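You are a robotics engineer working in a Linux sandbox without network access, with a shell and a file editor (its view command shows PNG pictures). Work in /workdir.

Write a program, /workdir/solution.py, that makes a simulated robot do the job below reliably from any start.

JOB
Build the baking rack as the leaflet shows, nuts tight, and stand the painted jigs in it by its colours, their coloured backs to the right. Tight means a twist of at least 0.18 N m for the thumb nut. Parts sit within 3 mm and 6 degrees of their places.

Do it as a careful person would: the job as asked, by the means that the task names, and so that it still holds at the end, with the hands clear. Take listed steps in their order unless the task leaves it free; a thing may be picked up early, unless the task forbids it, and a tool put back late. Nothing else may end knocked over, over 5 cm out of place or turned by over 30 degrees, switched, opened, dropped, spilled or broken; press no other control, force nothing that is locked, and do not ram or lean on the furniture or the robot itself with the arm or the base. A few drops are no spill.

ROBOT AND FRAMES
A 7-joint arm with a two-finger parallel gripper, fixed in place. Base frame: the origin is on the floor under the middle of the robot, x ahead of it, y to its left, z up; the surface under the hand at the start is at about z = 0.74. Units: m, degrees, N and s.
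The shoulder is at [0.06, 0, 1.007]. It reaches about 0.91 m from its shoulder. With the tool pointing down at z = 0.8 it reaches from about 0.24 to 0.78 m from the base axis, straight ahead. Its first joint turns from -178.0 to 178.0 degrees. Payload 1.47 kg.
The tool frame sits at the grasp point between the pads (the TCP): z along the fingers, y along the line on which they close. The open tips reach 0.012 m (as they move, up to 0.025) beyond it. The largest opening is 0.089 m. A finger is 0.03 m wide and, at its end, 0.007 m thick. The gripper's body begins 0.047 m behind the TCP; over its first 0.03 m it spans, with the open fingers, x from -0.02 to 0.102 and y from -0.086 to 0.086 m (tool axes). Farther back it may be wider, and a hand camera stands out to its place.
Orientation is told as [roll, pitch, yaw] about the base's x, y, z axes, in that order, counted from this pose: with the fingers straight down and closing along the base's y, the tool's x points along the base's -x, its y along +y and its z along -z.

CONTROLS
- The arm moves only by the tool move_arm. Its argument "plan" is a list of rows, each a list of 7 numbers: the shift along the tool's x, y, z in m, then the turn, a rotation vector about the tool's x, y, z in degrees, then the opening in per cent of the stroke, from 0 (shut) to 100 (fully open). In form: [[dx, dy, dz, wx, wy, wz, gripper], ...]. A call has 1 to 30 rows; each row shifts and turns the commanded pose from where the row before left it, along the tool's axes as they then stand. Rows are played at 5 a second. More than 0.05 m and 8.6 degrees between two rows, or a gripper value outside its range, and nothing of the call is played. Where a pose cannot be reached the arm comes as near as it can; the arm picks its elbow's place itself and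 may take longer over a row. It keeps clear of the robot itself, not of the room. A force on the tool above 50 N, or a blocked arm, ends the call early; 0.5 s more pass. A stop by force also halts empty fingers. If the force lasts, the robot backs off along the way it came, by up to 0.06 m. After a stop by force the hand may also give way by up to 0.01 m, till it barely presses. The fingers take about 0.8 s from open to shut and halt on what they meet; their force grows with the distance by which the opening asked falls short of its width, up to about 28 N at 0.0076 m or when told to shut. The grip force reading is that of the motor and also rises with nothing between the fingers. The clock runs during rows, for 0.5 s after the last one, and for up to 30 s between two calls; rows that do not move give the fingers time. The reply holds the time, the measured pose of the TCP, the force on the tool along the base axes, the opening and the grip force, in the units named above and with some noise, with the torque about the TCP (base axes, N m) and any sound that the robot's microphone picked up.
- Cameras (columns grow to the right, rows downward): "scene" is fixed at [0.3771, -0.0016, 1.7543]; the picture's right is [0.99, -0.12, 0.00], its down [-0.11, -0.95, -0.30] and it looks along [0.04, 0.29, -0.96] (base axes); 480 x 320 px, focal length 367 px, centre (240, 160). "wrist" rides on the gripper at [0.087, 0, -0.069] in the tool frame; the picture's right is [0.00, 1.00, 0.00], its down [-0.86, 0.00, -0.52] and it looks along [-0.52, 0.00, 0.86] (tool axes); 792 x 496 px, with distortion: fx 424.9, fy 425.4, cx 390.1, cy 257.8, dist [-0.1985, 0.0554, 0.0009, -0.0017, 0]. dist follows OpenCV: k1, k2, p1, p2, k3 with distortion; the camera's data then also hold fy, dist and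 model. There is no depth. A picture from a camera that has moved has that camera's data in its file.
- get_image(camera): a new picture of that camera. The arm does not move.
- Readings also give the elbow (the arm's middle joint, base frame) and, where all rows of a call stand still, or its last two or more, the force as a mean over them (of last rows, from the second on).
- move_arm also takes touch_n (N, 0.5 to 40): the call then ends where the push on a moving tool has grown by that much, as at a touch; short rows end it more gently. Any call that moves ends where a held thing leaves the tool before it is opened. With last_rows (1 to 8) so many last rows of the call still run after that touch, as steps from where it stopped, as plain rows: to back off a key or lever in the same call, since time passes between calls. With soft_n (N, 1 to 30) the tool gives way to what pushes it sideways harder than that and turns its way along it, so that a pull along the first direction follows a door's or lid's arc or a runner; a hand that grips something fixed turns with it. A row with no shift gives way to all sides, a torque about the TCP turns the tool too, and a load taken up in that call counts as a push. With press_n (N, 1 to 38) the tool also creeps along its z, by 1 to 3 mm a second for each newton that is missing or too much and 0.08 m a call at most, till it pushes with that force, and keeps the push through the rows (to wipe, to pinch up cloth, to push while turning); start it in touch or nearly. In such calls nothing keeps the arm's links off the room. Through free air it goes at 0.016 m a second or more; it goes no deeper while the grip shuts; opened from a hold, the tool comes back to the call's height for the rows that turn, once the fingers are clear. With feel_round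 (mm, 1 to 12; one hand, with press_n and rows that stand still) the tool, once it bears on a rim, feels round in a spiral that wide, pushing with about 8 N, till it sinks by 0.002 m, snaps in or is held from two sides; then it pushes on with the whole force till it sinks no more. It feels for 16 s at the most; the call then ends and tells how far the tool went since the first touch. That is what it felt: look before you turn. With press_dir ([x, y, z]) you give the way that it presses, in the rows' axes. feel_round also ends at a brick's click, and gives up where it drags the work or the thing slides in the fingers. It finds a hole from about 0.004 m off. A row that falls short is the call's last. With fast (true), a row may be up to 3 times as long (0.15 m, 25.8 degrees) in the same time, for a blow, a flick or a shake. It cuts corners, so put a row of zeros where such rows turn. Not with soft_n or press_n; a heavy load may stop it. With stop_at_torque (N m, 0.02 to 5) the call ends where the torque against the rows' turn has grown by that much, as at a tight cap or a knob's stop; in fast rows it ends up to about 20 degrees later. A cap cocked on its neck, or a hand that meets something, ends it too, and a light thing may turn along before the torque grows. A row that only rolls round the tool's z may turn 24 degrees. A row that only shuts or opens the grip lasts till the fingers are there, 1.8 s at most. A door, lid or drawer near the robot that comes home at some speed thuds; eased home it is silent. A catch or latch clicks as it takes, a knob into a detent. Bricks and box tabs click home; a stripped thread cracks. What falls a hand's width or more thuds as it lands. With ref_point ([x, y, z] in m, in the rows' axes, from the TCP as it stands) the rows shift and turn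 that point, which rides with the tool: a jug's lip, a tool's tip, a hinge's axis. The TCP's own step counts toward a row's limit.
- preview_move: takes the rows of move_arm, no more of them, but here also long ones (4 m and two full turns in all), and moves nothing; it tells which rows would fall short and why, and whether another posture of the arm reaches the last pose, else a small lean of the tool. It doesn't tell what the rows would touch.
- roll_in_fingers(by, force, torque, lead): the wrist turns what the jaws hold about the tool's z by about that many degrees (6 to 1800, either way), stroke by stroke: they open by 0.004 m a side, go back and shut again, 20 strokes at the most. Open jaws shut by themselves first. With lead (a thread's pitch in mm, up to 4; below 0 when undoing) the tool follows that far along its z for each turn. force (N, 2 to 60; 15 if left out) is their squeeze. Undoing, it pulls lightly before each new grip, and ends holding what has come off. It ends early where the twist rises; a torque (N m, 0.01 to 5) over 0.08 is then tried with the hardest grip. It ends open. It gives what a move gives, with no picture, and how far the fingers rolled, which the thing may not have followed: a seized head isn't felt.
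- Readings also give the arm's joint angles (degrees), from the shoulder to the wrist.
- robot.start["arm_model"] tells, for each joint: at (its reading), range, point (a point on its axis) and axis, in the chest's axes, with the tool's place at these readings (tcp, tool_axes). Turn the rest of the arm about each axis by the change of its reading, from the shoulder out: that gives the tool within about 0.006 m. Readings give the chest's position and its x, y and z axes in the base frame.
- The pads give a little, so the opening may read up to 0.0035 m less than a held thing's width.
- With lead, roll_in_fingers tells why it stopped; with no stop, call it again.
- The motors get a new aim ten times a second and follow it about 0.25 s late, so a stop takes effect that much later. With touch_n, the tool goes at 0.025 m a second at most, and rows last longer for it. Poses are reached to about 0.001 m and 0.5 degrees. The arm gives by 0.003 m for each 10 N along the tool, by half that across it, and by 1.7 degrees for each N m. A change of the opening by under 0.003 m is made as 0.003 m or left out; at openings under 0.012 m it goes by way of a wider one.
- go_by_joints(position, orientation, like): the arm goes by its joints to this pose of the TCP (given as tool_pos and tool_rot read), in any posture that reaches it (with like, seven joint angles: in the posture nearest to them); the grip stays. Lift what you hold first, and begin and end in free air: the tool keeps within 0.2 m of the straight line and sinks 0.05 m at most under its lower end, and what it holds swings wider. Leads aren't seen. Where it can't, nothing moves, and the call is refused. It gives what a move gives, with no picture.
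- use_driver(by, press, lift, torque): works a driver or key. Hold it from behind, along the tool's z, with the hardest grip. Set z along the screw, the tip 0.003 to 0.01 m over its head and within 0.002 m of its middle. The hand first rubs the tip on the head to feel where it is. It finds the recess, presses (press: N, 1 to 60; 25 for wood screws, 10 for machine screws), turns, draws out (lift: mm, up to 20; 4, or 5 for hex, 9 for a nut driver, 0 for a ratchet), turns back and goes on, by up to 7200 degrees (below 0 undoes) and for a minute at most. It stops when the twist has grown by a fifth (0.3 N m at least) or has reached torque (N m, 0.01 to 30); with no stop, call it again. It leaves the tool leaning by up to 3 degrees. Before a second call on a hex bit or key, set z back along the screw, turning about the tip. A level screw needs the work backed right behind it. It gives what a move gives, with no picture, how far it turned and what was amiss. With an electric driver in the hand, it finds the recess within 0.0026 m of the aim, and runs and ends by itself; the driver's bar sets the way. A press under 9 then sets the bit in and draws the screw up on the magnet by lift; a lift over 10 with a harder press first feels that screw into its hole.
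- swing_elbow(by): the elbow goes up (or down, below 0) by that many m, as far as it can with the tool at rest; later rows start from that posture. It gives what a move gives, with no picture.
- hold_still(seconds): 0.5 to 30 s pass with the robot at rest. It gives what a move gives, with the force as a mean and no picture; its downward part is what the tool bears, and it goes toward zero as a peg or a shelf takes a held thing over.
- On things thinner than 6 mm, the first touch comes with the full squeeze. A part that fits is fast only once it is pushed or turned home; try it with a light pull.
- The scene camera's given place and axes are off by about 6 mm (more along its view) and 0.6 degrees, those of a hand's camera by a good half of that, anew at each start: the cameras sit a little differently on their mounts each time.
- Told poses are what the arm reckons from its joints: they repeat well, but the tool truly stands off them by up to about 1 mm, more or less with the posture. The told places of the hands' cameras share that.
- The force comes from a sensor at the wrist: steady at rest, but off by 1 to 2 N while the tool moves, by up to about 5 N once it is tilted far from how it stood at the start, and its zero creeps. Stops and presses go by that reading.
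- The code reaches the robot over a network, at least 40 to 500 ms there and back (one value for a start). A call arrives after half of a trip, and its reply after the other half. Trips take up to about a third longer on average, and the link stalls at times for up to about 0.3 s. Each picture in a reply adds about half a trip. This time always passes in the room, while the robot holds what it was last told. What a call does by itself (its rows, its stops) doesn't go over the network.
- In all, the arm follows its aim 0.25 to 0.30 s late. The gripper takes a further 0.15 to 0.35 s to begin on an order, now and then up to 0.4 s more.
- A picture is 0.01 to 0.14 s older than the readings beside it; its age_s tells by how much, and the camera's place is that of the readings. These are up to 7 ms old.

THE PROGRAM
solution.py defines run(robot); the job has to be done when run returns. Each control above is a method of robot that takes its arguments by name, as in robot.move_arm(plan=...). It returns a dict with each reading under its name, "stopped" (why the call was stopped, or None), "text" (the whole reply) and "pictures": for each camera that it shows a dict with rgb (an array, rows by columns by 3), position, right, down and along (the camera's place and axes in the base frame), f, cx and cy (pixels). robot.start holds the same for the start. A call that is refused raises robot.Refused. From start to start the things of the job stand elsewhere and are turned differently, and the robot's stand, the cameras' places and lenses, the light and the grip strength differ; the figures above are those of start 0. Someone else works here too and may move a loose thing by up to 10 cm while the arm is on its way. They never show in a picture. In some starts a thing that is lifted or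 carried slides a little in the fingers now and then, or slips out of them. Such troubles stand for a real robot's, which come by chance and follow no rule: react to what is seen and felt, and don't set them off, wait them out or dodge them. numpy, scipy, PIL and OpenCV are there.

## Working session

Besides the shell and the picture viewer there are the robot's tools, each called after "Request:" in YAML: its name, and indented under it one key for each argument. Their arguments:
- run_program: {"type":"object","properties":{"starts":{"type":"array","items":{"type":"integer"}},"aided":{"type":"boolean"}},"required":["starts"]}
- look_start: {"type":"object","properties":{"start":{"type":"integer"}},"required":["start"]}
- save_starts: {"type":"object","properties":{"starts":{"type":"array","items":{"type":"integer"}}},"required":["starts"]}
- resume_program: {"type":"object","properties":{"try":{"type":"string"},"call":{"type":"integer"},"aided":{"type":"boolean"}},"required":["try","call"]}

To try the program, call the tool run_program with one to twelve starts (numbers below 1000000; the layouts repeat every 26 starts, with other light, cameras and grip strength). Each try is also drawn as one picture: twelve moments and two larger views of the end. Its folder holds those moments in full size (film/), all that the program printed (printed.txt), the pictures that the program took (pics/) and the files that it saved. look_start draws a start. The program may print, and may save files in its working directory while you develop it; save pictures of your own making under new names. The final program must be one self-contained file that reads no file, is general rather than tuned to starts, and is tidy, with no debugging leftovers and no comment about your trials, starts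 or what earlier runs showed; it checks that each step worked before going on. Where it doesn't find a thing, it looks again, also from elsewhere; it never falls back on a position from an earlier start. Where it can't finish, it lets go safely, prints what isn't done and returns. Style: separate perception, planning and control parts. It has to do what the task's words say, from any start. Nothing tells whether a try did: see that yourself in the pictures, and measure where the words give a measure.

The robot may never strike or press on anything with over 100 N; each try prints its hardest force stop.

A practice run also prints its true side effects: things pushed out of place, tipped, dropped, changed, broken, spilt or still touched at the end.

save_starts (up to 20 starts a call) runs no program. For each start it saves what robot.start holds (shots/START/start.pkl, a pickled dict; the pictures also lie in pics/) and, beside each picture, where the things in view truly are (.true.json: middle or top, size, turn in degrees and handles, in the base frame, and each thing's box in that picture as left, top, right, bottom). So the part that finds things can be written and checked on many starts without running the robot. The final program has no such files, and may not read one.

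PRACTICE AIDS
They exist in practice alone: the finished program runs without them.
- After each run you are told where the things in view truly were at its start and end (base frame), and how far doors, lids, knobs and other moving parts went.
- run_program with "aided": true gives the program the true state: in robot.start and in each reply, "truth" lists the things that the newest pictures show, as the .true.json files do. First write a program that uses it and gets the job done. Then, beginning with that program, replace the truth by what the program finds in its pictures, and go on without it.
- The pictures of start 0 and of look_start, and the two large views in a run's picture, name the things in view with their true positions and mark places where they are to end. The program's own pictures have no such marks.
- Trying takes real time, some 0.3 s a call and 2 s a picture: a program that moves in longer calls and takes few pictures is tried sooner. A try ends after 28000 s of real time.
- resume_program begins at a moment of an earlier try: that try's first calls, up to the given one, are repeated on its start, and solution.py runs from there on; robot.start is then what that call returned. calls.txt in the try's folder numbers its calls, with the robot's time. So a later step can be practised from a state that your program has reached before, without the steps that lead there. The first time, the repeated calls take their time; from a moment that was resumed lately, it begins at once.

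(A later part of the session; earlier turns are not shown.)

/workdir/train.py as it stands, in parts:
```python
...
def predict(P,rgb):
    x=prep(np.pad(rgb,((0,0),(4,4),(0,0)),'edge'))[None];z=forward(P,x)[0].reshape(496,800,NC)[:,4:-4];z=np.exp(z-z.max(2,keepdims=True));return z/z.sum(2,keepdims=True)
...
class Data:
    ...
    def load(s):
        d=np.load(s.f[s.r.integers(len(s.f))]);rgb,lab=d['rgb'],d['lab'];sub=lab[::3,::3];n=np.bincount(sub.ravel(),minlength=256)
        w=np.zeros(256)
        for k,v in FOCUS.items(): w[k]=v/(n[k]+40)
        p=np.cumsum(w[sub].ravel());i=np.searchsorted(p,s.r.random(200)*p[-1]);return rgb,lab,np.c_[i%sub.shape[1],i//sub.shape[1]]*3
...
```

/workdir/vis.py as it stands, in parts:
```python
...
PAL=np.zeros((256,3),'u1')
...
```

```bash
cd /workdir && cat src/50_reach.py src/55_grasps.py offplan.py build.py
```

```text
# ======================================================================================
# Planning: where the arm can be
# ======================================================================================

class Kinematics:
    """The arm's joints, from the model that the robot gives. All methods take many postures."""

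    FREE = [0, 1, 3, 4, 5, 6]                     # the third joint is chosen, not solved for

    def __init__(self, start):
        model = start["arm_model"]
        chest = pose(np.array(start["chest axes"]).T, start["chest position"])
        self.home, self.limits = np.array(model["at"]), np.array(model["range"])
        self.points = apply(chest, model["point"])
        self.axes = unit(model["axis"]) @ chest[:3, :3].T
        self.tool = chest @ pose(axes_from(model["tool_axes"][2], model["tool_axes"][0]), model["tcp"])
        self.shoulder = self.points[1]
        self.span = distance(self.points[1], self.points[3]) + distance(self.points[3], self.points[5])

    def forward(self, postures):
        """The tool's poses, and a point on each joint's axis and its direction."""
        angles = np.radians(postures - self.home)[..., None, None]
        skews = np.cross(np.eye(3), self.axes[:, None])
        steps = np.tile(np.eye(4), (len(postures), 7, 1, 1))
        steps[..., :3, :3] += np.sin(angles) * skews + (1 - np.cos(angles)) * (skews @ skews)
        steps[..., :3, 3] = self.points - (steps[..., :3, :3] @ self.points[..., None])[..., 0]
        for k in range(1, 7):
            steps[:, k] = steps[:, k - 1] @ steps[:, k]
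        points = (steps[..., :3, :3] @ self.points[..., None])[..., 0] + steps[..., :3, 3]
        return steps[:, 6] @ self.tool, points, (steps[..., :3, :3] @ self.axes[..., None])[..., 0]

    def solve(self, target, seeds, rounds=22):
        """The postures near the seeds that put the tool on the target, and which of them do."""
        postures = np.array(seeds, float)
        for _ in range(rounds):
            tools, points, axes = self.forward(postures)
            turn = rotvec(target[:3, :3] @ tools[:, :3, :3].transpose(0, 2, 1))
            error = np.hstack([target[:3, 3] - tools[:, :3, 3], 0.25 * turn])
            slopes = np.dstack([np.cross(axes, tools[:, None, :3, 3] - points), 0.25 * axes])[:, self.FREE]
            step = np.linalg.solve(slopes @ slopes.transpose(0, 2, 1) + 1e-4 * np.eye(6),
                                   slopes @ error[..., None])[..., 0]
            step *= np.minimum(1, 0.5 / (np.abs(step).max(axis=1, keepdims=True) + 1e-9))
            postures[:, self.FREE] += np.degrees(step)
            postures = (postures + 180) % 360 - 180
        valid = (np.linalg.norm(error, axis=1) < 0.5 * MM) & (self.slack(postures).min(axis=1) > 3)
        return postures, valid

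    def slack(self, postures):
        return np.minimum(postures - self.limits[:, 0], self.limits[:, 1] - postures)

    def postures(self, target):
        """Postures that reach the target, each with a cost, the easiest first."""
        if distance(apply(target, (0, 0, -0.247)), self.shoulder) > self.span + 0.076:
            return []
        bearing = heading(target[:3, 3] - self.shoulder)
        seeds = [(bearing - swivel / 2, 15, swivel, 95, roll, bend, spin)
                 for swivel in (0, 30, -30, 60, -60)
                 for roll, bend in ((0, 70), (80, 60), (-80, 60), (0, -30)) for spin in (-90, 90)]
        postures, valid = self.solve(target, seeds)
        postures = postures[valid][np.unique(np.round(postures[valid] / 3), axis=0, return_index=True)[1]]
        costs = ((postures[:, 2] / 60) ** 2 + (postures[:, 4] / 90) ** 2 + (postures[:, 6] / 200) ** 2
                 + (np.maximum(0, 1 - self.slack(postures) / 25) ** 2).sum(axis=1) * 3
                 + np.maximum(0, 1 - postures[:, 3] / 45) * 3 + (postures[:, 1] < -60) * 2)
        return [(costs[k], postures[k]) for k in np.argsort(costs)]

    def link_balls(self, postures):
        """The centres of the balls of LINK_RADIUS that stand for the links beyond the upper arm."""
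        _, points, axes = self.forward(postures)
        elbow, wrist = points[:, 3], points[:, 5]
        balls = [elbow + share * (wrist - elbow) for share in (0, 0.2, 0.4)]
        balls += [wrist - back * axes[:, 4] for back in (0.05, 0.1, 0.16, 0.22)]
        return np.stack(balls + [wrist + side * axes[:, 5] for side in (-0.025, 0.025)], axis=1)


LINK_RADIUS = 0.055


class Hand:
    """The hand as blocks in the tool's frame, its fingers anywhere between two openings."""

    def __init__(self, narrow, wide=None):
        wide = narrow if wide is None else wide
        inner, outer = narrow / 2 / MM, wide / 2 / MM
        tip, root = fingertip(narrow) / MM, fingertip(wide) / MM
        blocks = [(-25, 25, -55, 55, -80, -34), (-41, 41, -55, 55, -150, -70),           # body
                  (-61, -30, -23, 23, -115, -70), (-47, 47, -47, 47, -295, -145),
                  (73, 116, -26, 26, -97, -53), (30, 95, -23, 23, -128, -85),            # camera
                  (-22, 22, -outer - 49, outer + 49, -90, root - 52)]                    # linkage
        for side in (1, -1):
            blocks += [(-15, 15, *sorted((side * inner, side * (outer + 7.6))), root - 38, tip),
                       (-11, 11, *sorted((side * inner, side * (outer + 13))), root - 40, root - 14),
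                       (-19, 19, *sorted((side * inner, side * (outer + 25))), root - 56, root - 35)]
        blocks = np.array(blocks, float).reshape(-1, 3, 2) * MM
        self.low, self.high = blocks[..., 0], blocks[..., 1]
        self.corners = np.vstack([blocks[:, range(3), choice]
                                  for choice in itertools.product((0, 1), repeat=3)])

    def lowest(self, tools):
        return (self.corners @ tools[..., 2, :3, None])[..., 0].min(axis=-1) + tools[..., 2, 3]


class Clutter:
    """Things that the robot has to keep clear of."""

    def __init__(self, things):
        clouds = [apply(thing.pose, thing.shape.cloud) for thing in things]
        boxes = [box for thing in things for box in thing.boxes]
        self.points = np.vstack(clouds + [np.zeros((0, 3))])
        self.frames = np.array([inverse(place) for place, _ in boxes]).reshape(-1, 4, 4)
        self.halves = np.array([half for _, half in boxes]).reshape(-1, 1, 3)

    def block_gaps(self, points):
        local = points @ self.frames[:, :3, :3].transpose(0, 2, 1) + self.frames[:, None, :3, 3]
        return (np.abs(local) - self.halves).max(axis=2).min(axis=0, initial=1)

    def gaps(self, points):
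        """How far each point is from the nearest thing."""
        return np.minimum(self.block_gaps(points), KDTree(self.points).query(points)[0])

    def hand_gap(self, tool, hand, horizon=0.03):
        """How near the hand comes to a thing, up to the horizon; below zero it runs into one."""
        local = apply(inverse(tool), self.points)
        local = local[((local > hand.low.min(axis=0) - horizon)
                       & (local < hand.high.max(axis=0) + horizon)).all(axis=1), None]
        gap = np.maximum(hand.low - local, local - hand.high).max(axis=2).min(initial=horizon)
        return min(gap, self.block_gaps(apply(tool, hand.corners)).min())


TRAVEL_HEIGHT = 0.15          # over the table, of the lowest point of the hand and of what it holds
ROBOT_FOOT = Shape("robot's foot").block(75, 75, -100, 330, 0).finish(10)


@dataclass
class Station:
    """A pose of the tool, and a free pose above it with the posture for that."""
    tool: np.ndarray
    above: np.ndarray
    posture: np.ndarray
    cost: float


class Reach:
    """Finds postures and routes among a fixed set of things."""

    def __init__(self, kinematics, things, table):
        self.kinematics, self.table = kinematics, table
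        foot = Thing(ROBOT_FOOT, pose(p=(*kinematics.shoulder[:2], table)))
        self.things, self.clutter = Clutter(things), Clutter(things + [foot])
        self.tree = KDTree(self.things.points)
        self.known_postures = {}

    def links_clear(self, postures):
        balls = self.kinematics.link_balls(np.atleast_2d(postures)).reshape(-1, 3)
        gap = min(balls[:, 2].min() - self.table, self.things.block_gaps(balls).min(),
                  self.tree.query(balls)[0].min())
        return gap > LINK_RADIUS + 0.012

    def station(self, tool, hand, load=0.0):
        """How to come down to this pose from the travel height; `load` hangs below the hand."""
        key = tuple(np.round(tool[:3, :3] * 12).ravel()) + tuple(np.round(tool[:3, 3] / 0.015))
        if key not in self.known_postures:
            self.known_postures[key] = self.kinematics.postures(tool)
        rise = max(0.0, self.table + TRAVEL_HEIGHT + load - hand.lowest(tool))
        for cost, posture in self.known_postures[key][:4]:
            way = [posture]
            for share in (0, 0.3, 0.65, 1):
                solved, valid = self.kinematics.solve(shifted(tool, share * rise * Z), way[-1:], 6)
                if not valid[0] or np.abs(solved[0] - way[-1]).max() > 45:
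                    break
                way.append(solved[0])
            else:
                above = shifted(tool, rise * Z)
                if self.links_clear(way[1:]) and self.clutter.hand_gap(above, hand) > 0.004:
                    return Station(tool, above, way[-1], cost)
        return None

    def sweep_clear(self, start, end, hand, load):
        """Whether the arm may turn all its joints evenly from one posture to the other."""
        count = int(np.abs(end - start).max() / 4) + 3
        postures = np.linspace(start, end, count)[1:-1]
        tools = self.kinematics.forward(postures)[0]
        ends = self.kinematics.forward(np.array([start, end]))[0]
        margin = min(0.02, *(self.clutter.hand_gap(tool, hand) - 0.002 for tool in ends))
        return (hand.lowest(tools).min() > self.table + TRAVEL_HEIGHT + load - 0.015
                and tools[:, 2, 3].min() > ends[:, 2, 3].min() - 0.04 and self.links_clear(postures)
                and all(self.clutter.hand_gap(tool, hand) > margin for tool in tools))

    def route(self, start, end, hand, load):
        """The postures to pass on the way from `start` to `end`; None if no way is clear."""
        if self.sweep_clear(start, end, hand, load):
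            return [end]
        lifts = []
        for posture in (start, end):
            tool = self.kinematics.forward(posture[None])[0][0]
            inward = unit((self.kinematics.shoulder - tool[:3, 3]) * (1, 1, 0))
            inward *= np.clip(distance(tool[:2, 3], self.kinematics.shoulder[:2]) - 0.4, -0.05, 0.1)
            for up in (0.07, 0.14):
                solved, valid = self.kinematics.solve(shifted(tool, inward + up * Z), [posture])
                lifts.append(list(solved[valid]))
        middle = (start + end) / 2
        middle[1:6] = (-10, 0, 95, 0, 85)
        options = [lifts[0], lifts[2], lifts[0] + lifts[2], lifts[1] + lifts[3], [middle],
                   lifts[1] + [middle] + lifts[3]]
        for option in options:
            way = [start, *option, end]
            if all(self.sweep_clear(a, b, hand, load) for a, b in zip(way, way[1:])):
                return way[1:]
        return None


# ======================================================================================
# Planning: grasps and transfers
# ======================================================================================

LEAST_GAP = 1.2 * MM          # between the hand and a thing that it is not to touch
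TABLE_GAP = 0.7 * MM
JIG_EDGES = rot(Y, 9)         # x runs across a jig's head from its belly to its back


@dataclass
class Grasp:
    hold: np.ndarray          # the tool's pose in the frame of the part
    width: float              # of the part between the pads
    play: float               # by how much more the fingers open
    cost: float = 0.0
    square: bool = False      # straight from above, as the part's final seating needs it
    family: tuple = ()        # grasps of one family differ only by a symmetry of the part

    @property
    def opening(self):
        return self.width + self.play


def pinches(thing):
    """The ways to pinch a part: its point between the pads, the line on which they close, the
    direction of the fingers at no lean, its width there, and a name."""
    shape = thing.shape
    if shape is BAR:
        return [(np.array([x, 0, 19]) * MM, side * Y, -Z, BAR_WIDTH * MM, (x, side))
                for x in (0, 15, -15, 30, -30, 45, -45) for side in (1, -1)]
    if shape is JIG:
        flanks = [(JIG_HEAD, side * Y, JIG_IN_SLOT[:3, :3].T @ -Z, JIG_THICKNESS * MM, ("flanks", side))
                  for side in (1, -1)]
        return flanks + [(np.array([-4.6, 0, 22]) * MM, side * JIG_EDGES[:, 0], -JIG_EDGES[:, 2],
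                          21.5 * MM, ("edges", side)) for side in (1, -1)]
    up = thing.pose[2, :3]
    first = heading(up) + 90 if abs(up[2]) < 0.995 else -heading(thing.pose[:3, 0])
    if shape is NUT:
        points, width = [(2.7, -1)], NUT_WIDTH
    else:
        heights = (shape.length / 2 - 6, 0) if shape is SHORT_SPACER else (17, 8, 0)
        points, width = [(end * height, -end) for height in heights for end in (1, -1)], SPACER_WIDTH
    return [(height * MM * Z, direction(first + turn), way * Z, width * MM, (height, way))
            for height, way in points for turn in range(0, 360, 15)]


# Where the part's point may lie on the pads: across them and back from their tips, in millimetres.
PAD_POINTS = [(0, 12), (0, 8), (0, 5.5), (0, 4.2)] + [
    (side * across, back) for across, back in ((6, 8), (9, 5.5), (10.5, 4.3), (11.6, 3.3), (5, 4.2))
    for side in (1, -1)]


def tilt_of(tools):
    return np.degrees(np.arccos(np.clip(-tools[..., 2, 2], -1, 1)))


def tilt_cost(tools):
    return 0.6 * (tilt_of(tools) / 45) ** 2


def all_grasps(thing, table):
    """The grasps of a part that come from above and keep the hand off the table."""
    grasps = []
    for point, closing, ahead, width, name in pinches(thing):
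        slope = np.degrees(abs(np.arcsin(thing.pose[2, :3] @ closing)))
        if slope > 40:
            continue
        hand = Hand(width)
        leans = (0,) if thing.shape is BAR else range(-165, 181, 15)
        for lean in leans:
            along = rot(closing, lean) @ ahead
            if thing.pose[2, :3] @ along > -0.1:
                continue
            axes = np.column_stack([np.cross(closing, along), closing, along])
            for across, back in PAD_POINTS:
                hold = pose(axes, point - axes @ (across * MM, 0, fingertip(width) - back * MM))
                if hand.lowest(thing.pose @ hold) < table + TABLE_GAP:
                    continue
                if thing.shape is JIG:
                    square = name[0] == "flanks" and abs(lean) <= 15 and back > 5 and abs(across) < 7
                else:
                    square = lean == 0 and across == 0
                cost = (0.25 * max(0, 8 - min(back, 15 - abs(across))) + 0.03 * abs(across)
                        - 0.02 * back + slope / 15 + tilt_cost(thing.pose @ hold))
                if thing.shape is BAR:
                    cost += abs(point[0]) / 0.02
                grasps += [Grasp(hold, width, play * MM, cost + extra, square, (name, lean, across, back))
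                           for play, extra in ((9, 0), (4.5, 1.2))]
    return grasps


def way_out(tool):
    """The direction nearest to straight up in which the open fingers slide off a part."""
    return unit(Z - tool[:3, 1] * tool[2, 1])


@dataclass
class Transfer:
    grasp: Grasp
    pick: Station
    place: Station
    goal: np.ndarray
    cost: float


class Planner:
    """Plans how to take one part and put it at one of many goals, among the other things."""

    def __init__(self, kinematics, part, others, table):
        self.part, self.table = part, table
        self.reach = Reach(kinematics, others, table)
        self.itself = Clutter([part])

    def station(self, tool, grasp, own=None):
        """The station for closing or opening the fingers at this pose, if they have room."""
        moving, opened = Hand(grasp.width, grasp.opening), Hand(grasp.opening)
        if moving.lowest(tool) < self.table + TABLE_GAP:
            return None
        gaps = []
        for rise in (0, 0.012, 0.028, 0.05):
            raised = shifted(tool, rise * way_out(tool))
            gaps.append(self.reach.clutter.hand_gap(raised, moving, 0.01))
            if gaps[-1] < LEAST_GAP or (own and own.hand_gap(raised, opened, 0.002) < 0.5 * MM):
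                return None
        station = self.reach.station(tool, opened, self.overhang(tool, grasp))
        if station:
            station.cost += 2 * max(0, 1 - min(gaps) / 0.006) ** 2
        return station

    def overhang(self, tool, grasp):
        """How far the held part hangs below the hand."""
        points = apply(tool @ inverse(grasp.hold), self.part.shape.cloud)
        return max(0.0, Hand(grasp.opening).lowest(tool) - points[:, 2].min())

    def placing(self, grasp, goals, costs):
        """The best of the goals for a part in this grasp, and its station."""
        tools = goals @ grasp.hold
        costs = costs + tilt_cost(tools) + 3 * np.abs(tools[:, 2, 1])
        usable = (tilt_of(tools) < 95) & (Hand(grasp.width).lowest(tools) > self.table + TABLE_GAP)
        best, count = None, 0
        for k in np.flatnonzero(usable)[np.argsort(costs[usable])]:
            if best and (costs[k] >= best[1].cost or count >= 8):
                break
            station = self.station(tools[k], grasp)
            if station:
                station.cost += costs[k]
                count += 1
                if best is None or station.cost < best[1].cost:
                    best = goals[k], station
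        return best

    def transfer(self, goals, costs, square):
        """The cheapest transfer to one of the goals; None if there is none."""
        grasps = [grasp for grasp in all_grasps(self.part, self.table) if grasp.square or not square]
        bounds = []
        for grasp in grasps:
            tools = goals @ grasp.hold
            upright = tilt_of(tools) < 95
            bounds.append(grasp.cost + (costs + tilt_cost(tools))[upright].min(initial=np.inf))
        best, placings, count = None, {}, 0
        for k in np.argsort(bounds, kind="stable"):
            grasp = grasps[k]
            if bounds[k] >= (best.cost if best else np.inf) or count >= 30:
                break
            family = grasp.family, grasp.play
            if family in placings and not placings[family]:
                continue
            pick = self.station(self.part.pose @ grasp.hold, grasp, self.itself)
            if not pick:
                continue
            if family not in placings:
                placings[family] = self.placing(grasp, goals, costs)
            if placings[family]:
                count += 1
                place = placings[family][1]
                cost = grasp.cost + pick.cost + place.cost
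                if best is None or cost < best.cost:
                    best = Transfer(grasp, pick, place, place.tool @ inverse(grasp.hold), cost)
        return best


import os;os.environ['OPENBLAS_NUM_THREADS']='1'
from sol import *
import pickle,time,sys
SH={'stand':STAND,'bar':BAR,'holder':HOLDER,'board':PEG_BOARD,'board2':OTHER_BOARD,'leaflet':LEAFLET,'short':SHORT_SPACER,'long':LONG_SPACER,'nut':NUT}
def load(i,f='fit2.pkl'):
    A=pickle.load(open(f,'rb'))[i or 100]
    return [Thing(SH.get(k,JIG),T,'' if k in SH else k) for k,T,sc in A if not(k=='nut' and sc<.45)],Kinematics(pickle.load(open(f'shots/{i}/start.pkl','rb')))
def yaws(T,flip=False,step=15): return [T@pose(rot(Z,a))@pose(rot(X,f)) for a in range(0,360,step) for f in((0,180) if flip else (0,))]
def desc(p): return f"{p.grasp.family} play{p.grasp.play*1e3:.0f} tilt {tilt_of(p.pick.tool):.0f}->{tilt_of(p.place.tool):.0f} cost {p.cost:.1f}"
if __name__=='__main__':
  for i in map(int,sys.argv[1:]):
    th,kin=load(i);S=[t for t in th if t.shape is STAND][0].pose;H=[t for t in th if t.shape is HOLDER][0].pose;tz=.74
    def plan(t,goals,sq): g=np.array(goals);return Planner(kin,t,[o for o in th if o is not t],tz).transfer(g,np.zeros(len(g)),sq)
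    def do(t,goals,inter):
        t0=time.time();p=plan(t,goals,True)
        if not p:
            q=plan(t,inter(),False)
            if not q: print(i,'  FAIL',t.name,(apply(inverse(H),t.centre)*1e3).round(),'%.1fs'%(time.time()-t0));th.remove(t);return
            print(i,t.name,desc(q),'%.1fs'%(time.time()-t0));t.pose=q.goal;p=plan(t,goals,True)
            if not p: print(i,'  FAIL2',t.name);th.remove(t);return
        if p.cost>3: print(i,t.name,'direct',desc(p))
        t.pose=p.goal
    for sh,y,L in((LONG_SPACER,.036,.05),(SHORT_SPACER,-.036,.024)):
        for t,x in zip([t for t in th if t.shape is sh],(-.106,.106)): do(t,yaws(S@pose(p=(x,y,.008+L/2)),True),lambda:yaws(S@pose(p=(0,0,.008+L/2)),True))
    for t,y,z in zip([t for t in th if t.shape is BAR],(.036,-.036),(.04,.014)): do(t,yaws(S@pose(p=(0,y,z)),step=180),lambda:[S])
    F=S if i not in(3,6) else S@pose(rot(Z,180))
    for t,(x,y,z) in zip([t for t in th if t.shape is NUT],((-.106,.036,.0755),(.106,.036,.0755),(-.106,-.036,.0495),(.106,-.036,.0495))): do(t,yaws(S@pose(p=(x,y,z))),lambda:yaws(F@pose(p=(0,-.14,.0075))))
    left=[t for t in th if t.shape is JIG]
    for cols,y,z in((('blue','bronze','pink','bronze','blue'),.036,.068),(('bronze','green','pink','green','bronze'),-.036,.042)):
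        for c,x in zip(cols,BAR_SLOTS):
            t=max([t for t in left if t.colour==c],key=lambda t:t.pose[2,2]);left.remove(t)
            def slots(): return [g for s in HOLDER_SLOTS for a in(0,180) for m in[H@pose(rot(Z,a),(s[0]*MM,s[1]*MM,.03))] for g in[m@JIG_IN_SLOT] if all(distance(o.pose[:3,3],m[:3,3])>.025 for o in left)]
            do(t,[S@pose(p=(x*MM,y,z))@JIG_IN_SLOT],slots)
import glob,pickle,base64,numpy as np,sys,os,textwrap
ORDER=['c0','d1','c1','d2','c2','d3','c3','d4','c4','u3','e3','u2','e2','u1','e1','u0','s0','o']
def weights(path):
    P=pickle.load(open(path,'rb'));b=b''
    for k in ORDER:
        w=P[k];s=(np.abs(w).max(0)/127).clip(1e-4).astype('<f2');q=np.clip(np.round(w/s.astype('f4')),-127,127).astype('i1');b+=q.tobytes()+s.tobytes()+P[k+'b'].astype('<f2').tobytes()
    t=base64.b85encode(b).decode()
    return '# '+'='*86+'\n# The weights of the pixel labeller: per layer, 8-bit steps, then 16-bit scales and biases\n# '+'='*86+'\n\nLABELLER_WEIGHTS = """\n'+'\n'.join(t[i:i+100] for i in range(0,len(t),100))+'\n"""\n'
def source():
    net=open('/workdir/NET').read().strip()
    return '\n\n\n'.join(open(f).read().strip('\n') for f in sorted(glob.glob('/workdir/src/*.py')))+'\n\n\n'+weights('/workdir/'+net)
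if __name__=='__main__':
    s=source();open('/workdir/sol.py','w').write(s)
    if len(sys.argv)>1: open('/workdir/solution.py','w').write(s+('' if sys.argv[1]=='final' else '\n'+open('/workdir/'+sys.argv[1]).read()))
```

```bash
cd /workdir && cat train.py labels.py ds.py base.py
```

```text
import os,sys
os.environ['OPENBLAS_NUM_THREADS']='1';os.environ['OMP_NUM_THREADS']='1'
import numpy as np,cv2,glob,pickle,time
cv2.setNumThreads(1)
from scipy.linalg.blas import sgemm
W_=(8,16,24,28,28);NC=22;HEAD=16;f4=np.float32
def prep(rgb):
    a=np.log(rgb.astype(f4)+16);l=a.mean(-1);return np.stack([(l-4.6)*1.5,(a[...,0]-a[...,2])*2-.5,(2*a[...,1]-a[...,0]-a[...,2])*3],-1)
def shapes():
    S={'c0':(27,W_[0])}
    for k in range(1,5): S[f'd{k}']=(4*W_[k-1],W_[k]);S[f'c{k}']=(9*W_[k],W_[k])
    for k in(3,2,1): S[f'u{k}']=(W_[k+1],W_[k]);S[f'e{k}']=(9*W_[k],W_[k])
    S['u0']=(W_[1],4*HEAD);S['s0']=(W_[0],HEAD);S['o']=(HEAD,NC);return S
def init():
    r=np.random.default_rng(0);P={}
    for k,(a,b) in shapes().items(): P[k]=(r.normal(size=(a,b))*np.sqrt((.4 if k[0] in'ce' and k!='c0' else 1.2)/a)).astype(f4);P[k+'b']=np.zeros(b,f4)
    return P
def rows3(x):
    B,H,W,C=x.shape;p=np.zeros((H+2,B,W+2,C),f4);p[1:-1,:,1:-1]=x.transpose(1,0,2,3)
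    return np.ascontiguousarray(np.lib.stride_tricks.as_strided(p,(H+2,B,W,3*C),p.strides)).reshape(-1,3*C)
def conv(x,w):
    B,H,W,C=x.shape;r=rows3(x);n=B*H*W;s=B*W;w=w.reshape(3,3*C,-1);o=r[:n]@w[0]
    for k in(1,2): sgemm(1.,w[k].T,r[k*s:k*s+n].T,1.,o.T,overwrite_c=1)
    return o.reshape(H,B,W,-1).transpose(1,0,2,3),r
def convb(g,w,r,need=True):
    B,H,W,D=g.shape;n=B*H*W;s=B*W;gt=np.ascontiguousarray(g.transpose(1,0,2,3)).reshape(n,D);gw=np.vstack([r[k*s:k*s+n].T@gt for k in range(3)])
    if not need: return None,gw
    return conv(g,np.ascontiguousarray(w.reshape(3,3,-1,D)[::-1,::-1].transpose(0,1,3,2)).reshape(9*D,-1))[0],gw
def s2d(x): B,H,W,C=x.shape;return x.reshape(B,H//2,2,W//2,2*C).transpose(0,1,3,2,4).reshape(B,H//2,W//2,4*C)
def d2s(x): B,H,W,C=x.shape;return x.reshape(B,H,W,2,C//2).transpose(0,1,3,2,4).reshape(B,2*H,2*W,C//4)
def mm(x,w): return (x.reshape(-1,x.shape[-1])@w).reshape(*x.shape[:-1],-1)
def up(x): return x.repeat(2,1).repeat(2,2)
def down(g): g=g[:,::2]+g[:,1::2];return g[:,:,::2]+g[:,:,1::2]
def relu(x): return np.maximum(x,0,out=x)
def fl(x): return x.reshape(-1,x.shape[-1])
def csum(g): g=fl(g);return np.ones(len(g),f4)@g
def forward(P,x,sel=None):
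    K={};y,K['rc0']=conv(x,P['c0']);a=[relu(np.ascontiguousarray(y)+P['c0b'])]
    def res(h,n):
        y,K['r'+n]=conv(h,P[n]);K['h'+n]=h;o=h+y;o+=P[n+'b'];K['o'+n]=relu(o);return o
    for k in range(1,5):
        K[f's{k}']=s2d(a[-1]);a.append(res(relu(mm(K[f's{k}'],P[f'd{k}'])+P[f'd{k}b']),f'c{k}'))
    b=a[4]
    for k in(3,2,1):
        K[f'b{k}']=b;b=res(relu(up(mm(b,P[f'u{k}'])+P[f'u{k}b'])+a[k]),f'e{k}')
    K['b0']=b;h=fl(d2s(mm(b,P['u0'])+P['u0b']));a0=fl(a[0])
    if sel is not None: h=h[sel];a0=a0[sel]
    h=relu(h+a0@P['s0']);K.update(a=a,h=h,a0=a0);return h@P['o']+P['ob'],K
def backward(P,K,g,sel):
    G={};a=K['a'];G['o']=K['h'].T@g;G['ob']=csum(g);g=(g@P['o'].T)*(K['h']>0);G['s0']=K['a0'].T@g;G['s0b']=0*P['s0b']
    full=np.zeros((a[0].size//W_[0],HEAD),f4);full[sel]=g;g0=g@P['s0'].T;g=s2d(full.reshape(*a[0].shape[:3],HEAD))
    G['u0']=fl(K['b0']).T@fl(g);G['u0b']=csum(g);g=mm(g,P['u0'].T);skip={}
    def res(g,n):
        g=g*(K['o'+n]>0);gx,G[n]=convb(g,P[n],K['r'+n]);G[n+'b']=csum(g);g+=gx;g*=K['h'+n]>0;return g
    for k in(1,2,3):
        skip[k]=g=res(g,f'e{k}');g=down(g);G[f'u{k}']=fl(K[f'b{k}']).T@fl(g);G[f'u{k}b']=csum(g);g=mm(g,P[f'u{k}'].T)
    for k in(4,3,2,1):
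        g=res(g+skip[k] if k<4 else g,f'c{k}');G[f'd{k}']=fl(K[f's{k}']).T@fl(g);G[f'd{k}b']=csum(g);g=np.ascontiguousarray(d2s(mm(g,P[f'd{k}'].T)))
    fl(g)[sel]+=g0;g*=a[0]>0;G['c0']=convb(g,P['c0'],K['rc0'],False)[1];G['c0b']=csum(g);return G
def predict(P,rgb):
    x=prep(np.pad(rgb,((0,0),(4,4),(0,0)),'edge'))[None];z=forward(P,x)[0].reshape(496,800,NC)[:,4:-4];z=np.exp(z-z.max(2,keepdims=True));return z/z.sum(2,keepdims=True)
SETS=np.zeros((256,NC),f4);SETS[np.arange(NC),np.arange(NC)]=1;SETS[22,:4]=1
CW=np.ones(256,f4);CW[[8,9,10,11,12,13,14,15,17,18,19,20]]=3;CW[16]=5;CW[255]=0
FOCUS={0:.3,1:.5,2:.5,3:.5,4:1,5:.7,6:1.3,7:.3,8:1,9:1.3,10:1.5,11:.5,12:1.5,13:.6,14:1.5,16:1,17:.5,18:1,19:.4,20:.4,21:.7,22:.9}
class Data:
    def __init__(s,files):
        s.f=files;s.r=np.random.default_rng();s.pool=[s.load() for _ in range(60)]
    def load(s):
        d=np.load(s.f[s.r.integers(len(s.f))]);rgb,lab=d['rgb'],d['lab'];sub=lab[::3,::3];n=np.bincount(sub.ravel(),minlength=256)
        w=np.zeros(256)
        for k,v in FOCUS.items(): w[k]=v/(n[k]+40)
        p=np.cumsum(w[sub].ravel());i=np.searchsorted(p,s.r.random(200)*p[-1]);return rgb,lab,np.c_[i%sub.shape[1],i//sub.shape[1]]*3
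    def crop(s,S):
        r=s.r;rgb,lab,pts=s.pool[r.integers(len(s.pool))];c=pts[r.integers(200)]+r.uniform(-.35,.35,2)*S
        if r.random()<.3:
            A=np.diag([r.choice([-1,1]),1.]) if r.random()<.6 else np.array([[0,r.choice([-1,1])],[r.choice([-1,1]),0.]]);c=np.floor(c)+.5
        else:
            a=r.uniform(0,6.283);sc=np.exp(r.uniform(-.5,.45));A=sc*np.array([[np.cos(a),-np.sin(a)],[np.sin(a),np.cos(a)]])@np.diag([r.choice([-1,1])*np.exp(r.normal()*.06),1])
        Mx=np.c_[A,c-A@[(S-1)/2,(S-1)/2]];x=cv2.warpAffine(rgb,Mx,(S,S),flags=cv2.INTER_CUBIC|16,borderMode=cv2.BORDER_REPLICATE).astype(f4);y=cv2.warpAffine(lab,Mx,(S,S),flags=cv2.INTER_NEAREST|16,borderValue=255)
        if r.random()<.35: x=cv2.GaussianBlur(x,(0,0),r.uniform(.4,1.2))
        m=x.mean(2,keepdims=True);x=np.maximum(m+(x-m)*f4(r.uniform(.87,1.15)),0)
        x=((x/128)**f4(np.exp(r.normal()*.09)))*(128*np.exp(r.normal()*.2+r.normal(size=3)*[.04,.02,.05])).astype(f4)
        if r.random()<.5: x+=r.standard_normal((S,S,3 if r.random()<.5 else 1),f4)*f4(r.uniform(0,4))
        edge=cv2.morphologyEx(y,cv2.MORPH_GRADIENT,np.ones((5,5)))>0
        return prep(x.clip(0,255)),y,CW[y]*np.where(edge,f4(3),f4(1))
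    def batch(s,B,S):
        s.pool[s.r.integers(len(s.pool))]=s.load();return [np.array(v) for v in zip(*[s.crop(S) for _ in range(B)])]
if __name__=='__main__':
    out,minutes,lr0=sys.argv[1],float(sys.argv[2]),float(sys.argv[3]);P=pickle.load(open(sys.argv[4],'rb')) if len(sys.argv)>4 else init()
    print(sum(v.size for v in P.values()));D=Data(sorted(glob.glob('data/*.npz')));m={k:0*v for k,v in P.items()};v2={k:0*v for k,v in P.items()};t0=time.time();it=0;acc=[];last=t0
    while (f:=(time.time()-t0)/60/minutes)<1:
        x,y,w=D.batch(8,112);y=y.ravel();w=w.ravel();pr=np.minimum(1,w*.1);sel=np.where(D.r.random(len(w),f4)<pr)[0];ws=(w[sel]/pr[sel]);ws/=ws.sum()
        z,K=forward(P,x,sel);p=np.exp(z-z.max(1,keepdims=True));p/=p.sum(1,keepdims=True);q=p*SETS[y[sel]]+f4(1e-12)*SETS[y[sel]];sq=q.sum(1,keepdims=True)
        G=backward(P,K,(p-q/sq)*ws[:,None],sel);it+=1;acc.append(-(np.log(sq[:,0])*ws).sum())
        gn=np.sqrt(sum((g*g).sum() for g in G.values()));cl=min(1,1.5/gn);lr=lr0*min(1,it/200)*(min(1,(1-f)/.6)*.99+.01)
        for k in P:
            g=G[k]*cl;m[k]+=.1*(g-m[k]);v2[k]+=.01*(g*g-v2[k]);P[k]-=(lr*(m[k]/(np.sqrt(v2[k]/(1-.99**it))+1e-7)+.02*P[k])).astype(f4)
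        if time.time()-last>120: last=time.time();print(it,round(f,2),np.mean(acc).round(4),round(gn,2),flush=True);acc=[];pickle.dump(P,open(out,'wb'))
    pickle.dump(P,open(out,'wb'));print('done',it,np.mean(acc))
from fitrest import *
import os
BAD={100:[23],16:[24],19:[24],25:[23],9:[2,7,9,13,12],13:[16]}
ANY=22
PEGBOX=Mesh().box(56,117,12,55,ANY,ANY).done(50)
BACKSIDE=Mesh().box(212,85,0,1,ANY,ANY,(0,86)).done(50)
def finger_mask(cs):
    g=np.array([cv2.GaussianBlur(c.rgb.astype('f4').mean(2),(0,0),.5) for c in cs]);hi=np.percentile(g,70,axis=0)
    core=(hi<62).astype('u1');core[:280]=0;core=cv2.morphologyEx(core,cv2.MORPH_OPEN,np.ones((5,5)));n,lb=cv2.connectedComponents(core);core=np.isin(lb,[k for k in set(lb[-1]) if k]).astype('u1')
    core=cv2.morphologyEx(core,cv2.MORPH_CLOSE,np.ones((9,9)));k=lambda n:np.ones((n,n))
    fi=cv2.erode(core,k(5)).astype('f4');fo=1-cv2.dilate(core,k(7)).astype('f4');B=lambda a:cv2.GaussianBlur(a,(0,0),3)+1e-9;m=g.mean(0).astype('f4')
    mid=.5*(B(m*fi)/B(fi)+B(m*fo)/B(fo));return (fi>0)|((fo==0)&(m<mid))
def label(c,out,bad=(),fm=None):
    F=tableframe(out);g=ground(c,F);lab=np.full((496,792),TABLE,'u1');u,v=g[...,0],g[...,1]
    lab[(u<-.324)|(v<-.25)|(u>.38)|(v>.125)&(u>-.23)|(v>.27)]=ANY;lab[(u<-.345)|(v<-.27)&(u<.5)]=REST
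    dep=np.full((496,792),9,'f4');ids=np.full((496,792),255,'u1')
    for n,(k,T,sc) in enumerate(out):
        if n in bad: continue
        if k=='board2':
            if sc>.15: render(c,M[k],T,lab,dep,ids,n);render(c,PEGBOX,T,lab,dep)
            else: render(c,Mesh().box(90,150,0,55,ANY,ANY),T,lab,dep)
        else: render(c,mesh(k),T,lab,dep,ids,n,COL.get(k,BLUE))
    for n in bad:
        k,T,_=out[n];Xc=(T[:3,3]-c.p)@c.R;r=rays(c);lab[np.linalg.norm(np.cross(unit(r),Xc),axis=2)<(.047 if k in COL else .022)]=255
    if fm is None:
        c.f;lab[cv2.dilate(c.dark.astype('u1'),np.ones((7,7)))>0]=255;fm=cv2.erode(c.dark.astype('u1'),np.ones((3,3)))>0
    lab[fm]=FINGER;return lab
def go(i,out,bad):
    cs=cams(i);op=[c for c in cs if c.width>.088];fm=finger_mask(op)
    for n,c in enumerate(cs): np.savez(f'data/{i}_{n}.npz',rgb=c.rgb,lab=label(c,out,bad,fm if c.width>.088 else None))
if __name__=='__main__':
    import multiprocessing as mp,sys
    A=pickle.load(open(sys.argv[1],'rb'))
    mp.Pool(2).starmap(go,[(i,A[i],BAD.get(i,()) if sys.argv[1]=='fit2.pkl' else ()) for i in A],1)
import pickle,glob,numpy as np,cv2
from base import *
def load(i):
    return pickle.load(open(glob.glob(f'/workdir/runs/00[678]_start{i}/log.pkl')[0],'rb'))
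def truth(i):
    import json
    th={}
    for d,_ in load(i):
        for t in d['truth']: th[(t['name'],tuple(t['centre']))]=t
    for c in ('scene','wrist'):
        for t in json.load(open(f'/workdir/shots/{i}/pics/000_{c}.true.json'))['things']: th.setdefault((t['name'],tuple(t['centre'])),t)
    return list(th.values())
def proj(im,P):
    Rm=np.array([im['right'],im['down'],im['along']]);X=(np.atleast_2d(P)-im['position'])@Rm.T
    x,y=X[:,0]/X[:,2],X[:,1]/X[:,2];k1,k2,p1,p2,k3=im['dist'];r=x*x+y*y;s=1+k1*r+k2*r*r
    return np.c_[(x*s+2*p1*x*y+p2*(r+2*x*x))*im['f']+im['cx'],(y*s+p1*(r+2*y*y)+2*p2*x*y)*im['fy']+im['cy']],X[:,2]
import os
BA=pickle.load(open('/workdir/ba.pkl','rb')) if os.path.exists('/workdir/ba.pkl') else {}
def views(i):
    L=load(i);he,R,p,X=BA[i];out=[]
    for k,(d,im) in enumerate(L):
        im=dict(im);im['position']=p[k];im['right'],im['down'],im['along']=R[k].T;im['reading']=d;out.append(im)
    return out
def ortho(im,o,ex,ey,x0,x1,y0,y1,s=5,grid=10):
    xs=np.arange(x0,x1,1/s);ys=np.arange(y1,y0,-1/s);X,Y=np.meshgrid(xs,ys)
    P=o+(X.reshape(-1,1)*ex+Y.reshape(-1,1)*ey)*1e-3;uv,_=proj(im,P);uv=uv.reshape(*X.shape,2).astype('f4')
    a=cv2.remap(np.ascontiguousarray(im['rgb'][:,:,::-1]),uv[...,0],uv[...,1],cv2.INTER_CUBIC)
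    if grid:
        for x in range(int(np.ceil(x0/grid))*grid,int(x1),grid):
            for y in range(int(np.ceil(y0/grid))*grid,int(y1)+1,grid):
                cv2.circle(a,(int((x-x0)*s),int((y1-y)*s)),1,(0,0,255) if x and y else (0,255,0),-1)
    return a
import numpy as np, cv2, time, pickle
from scipy.spatial.transform import Rotation as Rot
R0=np.diag([-1.,1.,-1.])
def rpy2R(r): return Rot.from_euler('xyz',r,degrees=True).as_matrix()@R0
def R2rpy(R): return Rot.from_matrix(R@R0).as_euler('xyz',degrees=True)
def rz(a): return Rot.from_euler('z',a,degrees=True).as_matrix()
def ry(a): return Rot.from_euler('y',a,degrees=True).as_matrix()
def rx(a): return Rot.from_euler('x',a,degrees=True).as_matrix()
class Arm:
    def __init__(s,robot):
        s.r=robot; s.grip=100; s.take(robot.start)
    def take(s,d):
        s.d=d; s.p=np.array(d['tool_pos']); s.R=rpy2R(d['tool_rot']); return d
    def rows(s,p0,R0_,p,R,step=0.049,ang=8.5):
        rv=Rot.from_matrix(R0_.T@R).as_rotvec()
        n=max(1,int(np.ceil(max(np.linalg.norm(p-p0)/step,np.degrees(np.linalg.norm(rv))/ang))))
        out=[];Rc=R0_
        for i in range(n):
            out.append([*(Rc.T@(p-p0)/n),*np.degrees(rv/n),s.grip]); Rc=Rc@Rot.from_rotvec(rv/n).as_matrix()
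        return [[float(x) for x in r] for r in out]
    def go(s,p,R=None,step=0.049,**k):
        R=s.R if R is None else R
        rows=s.rows(s.p,s.R,np.array(p,float),R,step)
        for i in range(0,len(rows),30):
            t=time.time(); d=s.take(s.r.move_arm(plan=rows[i:i+30],**k))
        return d
CAM_T=np.array([0.087,0,-0.069])
def look_pose(target,dist,yaw,elev):
    """tool pose so the camera looks at target from dist, heading yaw, looking down by elev"""
    R=rz(yaw)@ry(elev-59)@R0
    along=R@np.array([-0.515,0,0.857])
    return np.array(target)-along*dist-R@CAM_T,R
class Kin:
    def __init__(s,start):
        m=start['arm_model']; s.at=np.array(m['at']); s.rng=np.array(m['range'])
        o=np.array(start['chest position'])
        s.pt=np.array(m['point'])+o; s.ax=np.array(m['axis']); s.ax/=np.linalg.norm(s.ax,axis=1)[:,None]
        s.tcp=np.array(m['tcp'])+o; s.R=np.array(m['tool_axes']).T
    def fk(s,q):
        R=np.eye(3);t=np.zeros(3);P=[];A=[]
        for i in range(7):
            P.append(R@s.pt[i]+t);A.append(R@s.ax[i])
            Ri=cv2.Rodrigues(s.ax[i]*np.radians(q[i]-s.at[i]))[0]
            t=t+R@(s.pt[i]-Ri@s.pt[i]);R=R@Ri
        return R@s.tcp+t,R@s.R,np.array(P),np.array(A)
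    def ik(s,p,R,q0,qref=None,it=80):
        q=np.array(q0,float)
        for k in range(it):
            pp,RR,P,A=s.fk(q)
            e=np.r_[p-pp,0.3*cv2.Rodrigues(R@RR.T)[0].ravel()]
            J=np.vstack([np.cross(A,pp-P).T,0.3*A.T])
            Ji=J.T@np.linalg.inv(J@J.T+1e-4*np.eye(6))
            dq=Ji@e
            if qref is not None and k<it-15: dq+=(np.eye(7)-Ji@J)@np.radians(qref-q)*np.array([0,0,1,0,.3,0,0])*0.3 if False else (np.eye(7)-Ji@J)@(np.radians(qref-q)*np.array([0,0,1,0,.3,0,0])*0.3)
            dq*=min(1,0.3/max(1e-9,np.abs(dq).max()))
            q=np.clip(q+np.degrees(dq),s.rng[:,0]+2,s.rng[:,1]-2)
        return q,np.linalg.norm(e)
def best_ik(k,p,R,qnow):
    best=None
    az=np.degrees(np.arctan2(p[1],p[0]-0.06)); yaw=R2rpy(R)[2]
    for j3 in (0,-25,25,-50,50):
        for j7 in (-120,0,120):
            q,e=k.ik(p,R,[az-j3*0.5,20,j3,100,0,60,j7],np.array([0,0,j3,0,0,0,0.]))
            if e>5e-4: continue
            m=np.minimum(q-k.rng[:,0],k.rng[:,1]-q)
            c=abs(q[2])*0.02+abs(q[4])*0.01+np.sum(np.maximum(0,20-m)**2)*0.01+np.abs(q-qnow).sum()*0.002
            if best is None or c<best[0]: best=(c,q)
    return None if best is None else best[1]
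```

View /workdir/start0/pics/000_scene.png

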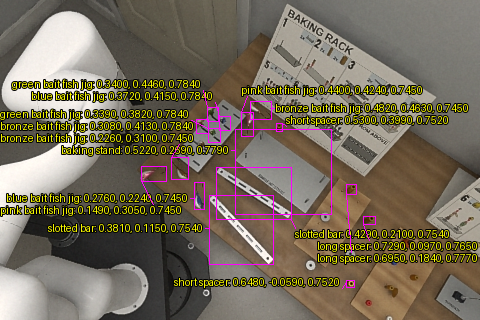

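View /workdir/start0/pics/000_wrist.png

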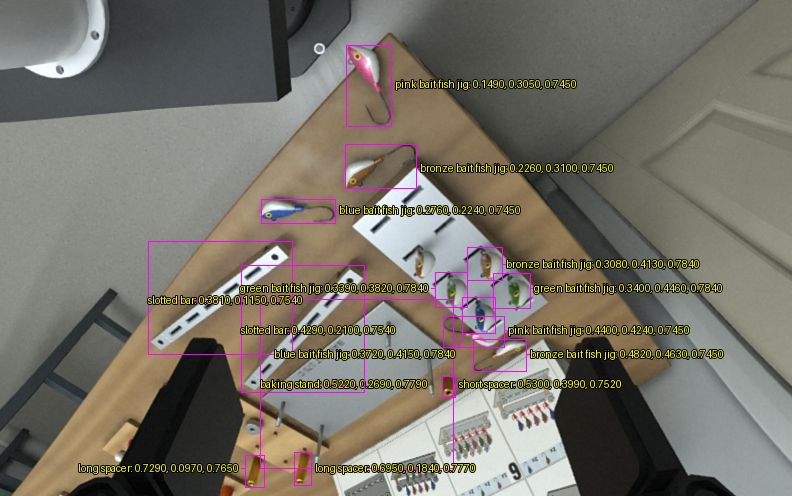

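```bash
cd /workdir && cat vis.py mont.py && cat > t.py <<'E'
import numpy as np,cv2,pickle,sys
from train import predict
from vis import PAL
P=pickle.load(open(sys.argv[1],'rb'))
rows=[]
for n in sys.argv[2:]:
    d=np.load(f'data/{n}.npz');z=predict(P,d['rgb']).argmax(2)
    rows.append(np.hstack([d['rgb'],PAL[z]]))
cv2.imwrite('v/a.png',np.vstack(rows)[:,:,::-1])
E
python t.py net0.pkl 2_1 2_6
```

```text
import numpy as np
PAL=np.zeros((256,3),'u1')
PAL[:23]=[(60,60,60),(60,90,130),(110,170,220),(230,230,230),(170,150,150),(200,170,100),(255,220,200),(120,60,120),(0,0,0),(0,255,255),(0,140,220),(0,210,255),(150,150,0),(255,255,0),(255,255,255),(0,255,200),(0,0,255),(255,60,0),(20,70,170),(200,80,255),(0,200,0),(30,30,30),(90,110,90)]
PAL[255]=(128,0,64)
import pickle,cv2,numpy as np,sys
def mont(ims,nc,path,sc=1):
    ims=list(ims)
    while len(ims)%nc: ims.append(np.zeros_like(ims[0]))
    m=np.vstack([np.hstack(ims[i:i+nc]) for i in range(0,len(ims),nc)])
    cv2.imwrite(path,cv2.resize(m,None,fx=sc,fy=sc,interpolation=cv2.INTER_AREA if sc<1 else cv2.INTER_CUBIC))
if __name__=='__main__':
    L=pickle.load(open(sys.argv[1],'rb'))
    idx=eval(sys.argv[2])
    mont([L[i][1]['rgb'][:,:,::-1] for i in idx],2,'v/a.png',float(sys.argv[3]) if len(sys.argv)>3 else 1)
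```

View /workdir/v/a.png

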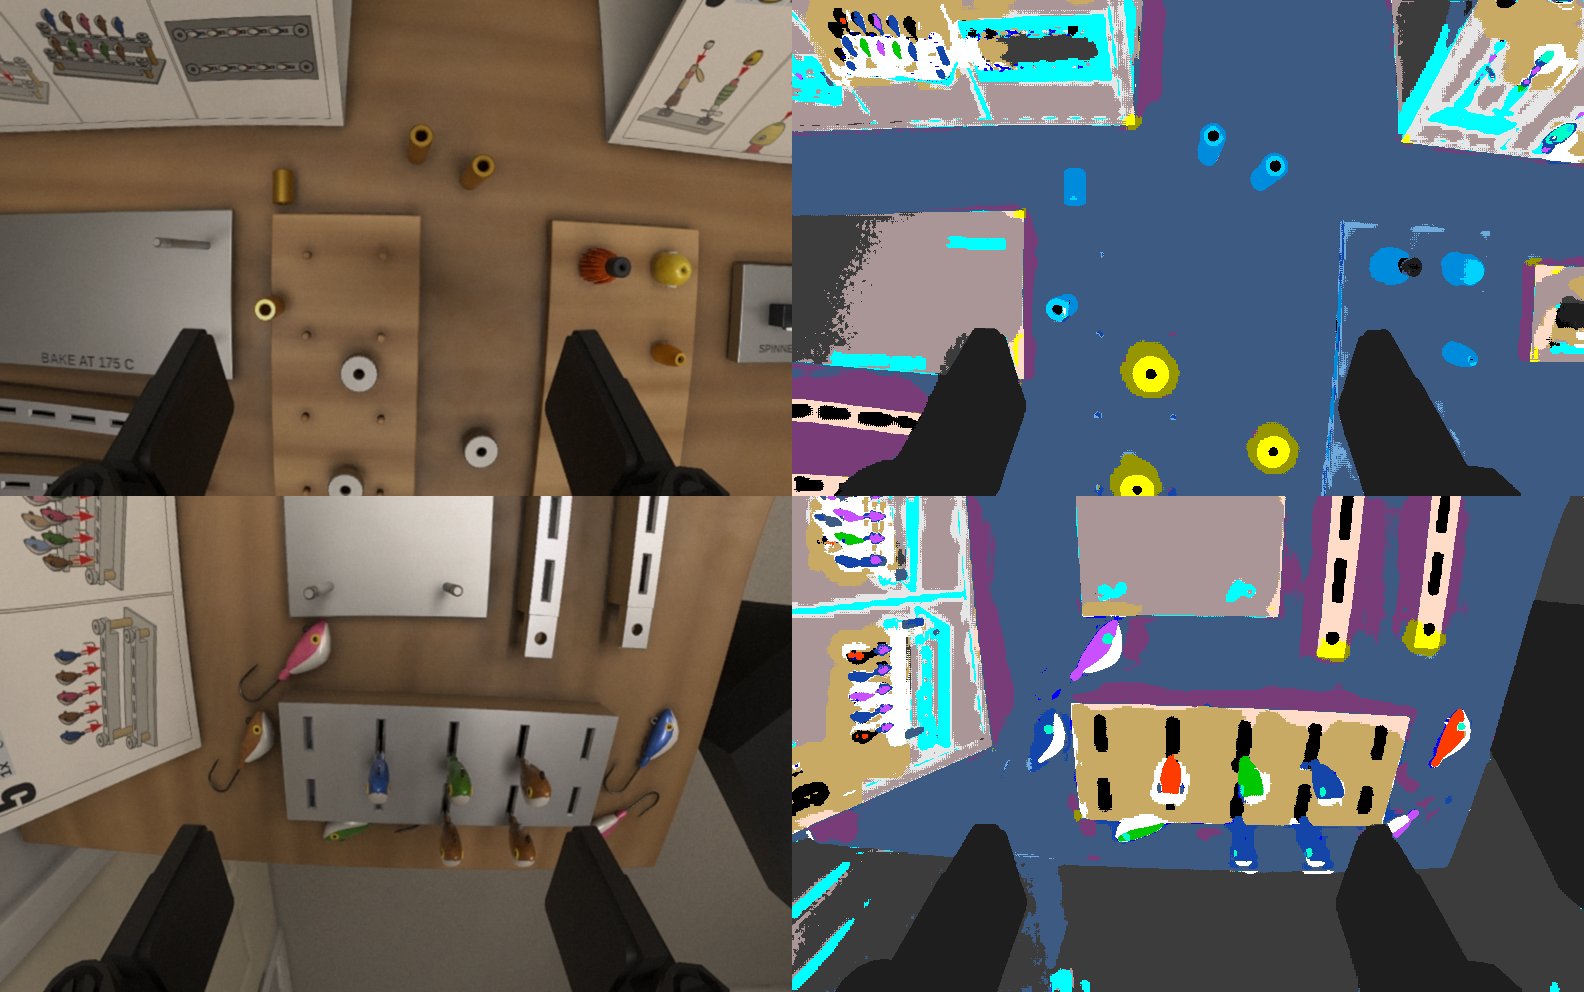

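```bash
cd /workdir && cat > t2.py <<'E'
import numpy as np,cv2,pickle,sys
from vis import PAL
rows=[]
for n in sys.argv[1:]:
    d=np.load(f'data/{n}.npz')
    rows.append(np.hstack([d['rgb'][:,:,::-1],PAL[d['lab']]]))
cv2.imwrite('v/a.png',np.vstack(rows))
E
python t2.py 2_12 5_14; cat train0.log; python -c "
import numpy as np
d=np.load('data/2_1.npz');print(d['rgb'][300,500],d['rgb'].shape)"
```

```text
48014
1017 0.05 1.5855 1.23
2043 0.1 1.1153 3.04
2952 0.15 1.0273 3.69
3863 0.2 0.9717 2.89
[104  79  58] (496, 792, 3)Traceback (most recent call last):
  File "/workdir/t2.py", line 5, in <module>
    d=np.load(f'data/{n}.npz')
    fid = stack.enter_context(open(os.fspath(file), "rb"))
                              ~~~~^^^^^^^^^^^^^^^^^^^^^^^
FileNotFoundError: [Errno 2] No such file or directory: 'data/2_12.npz'
```

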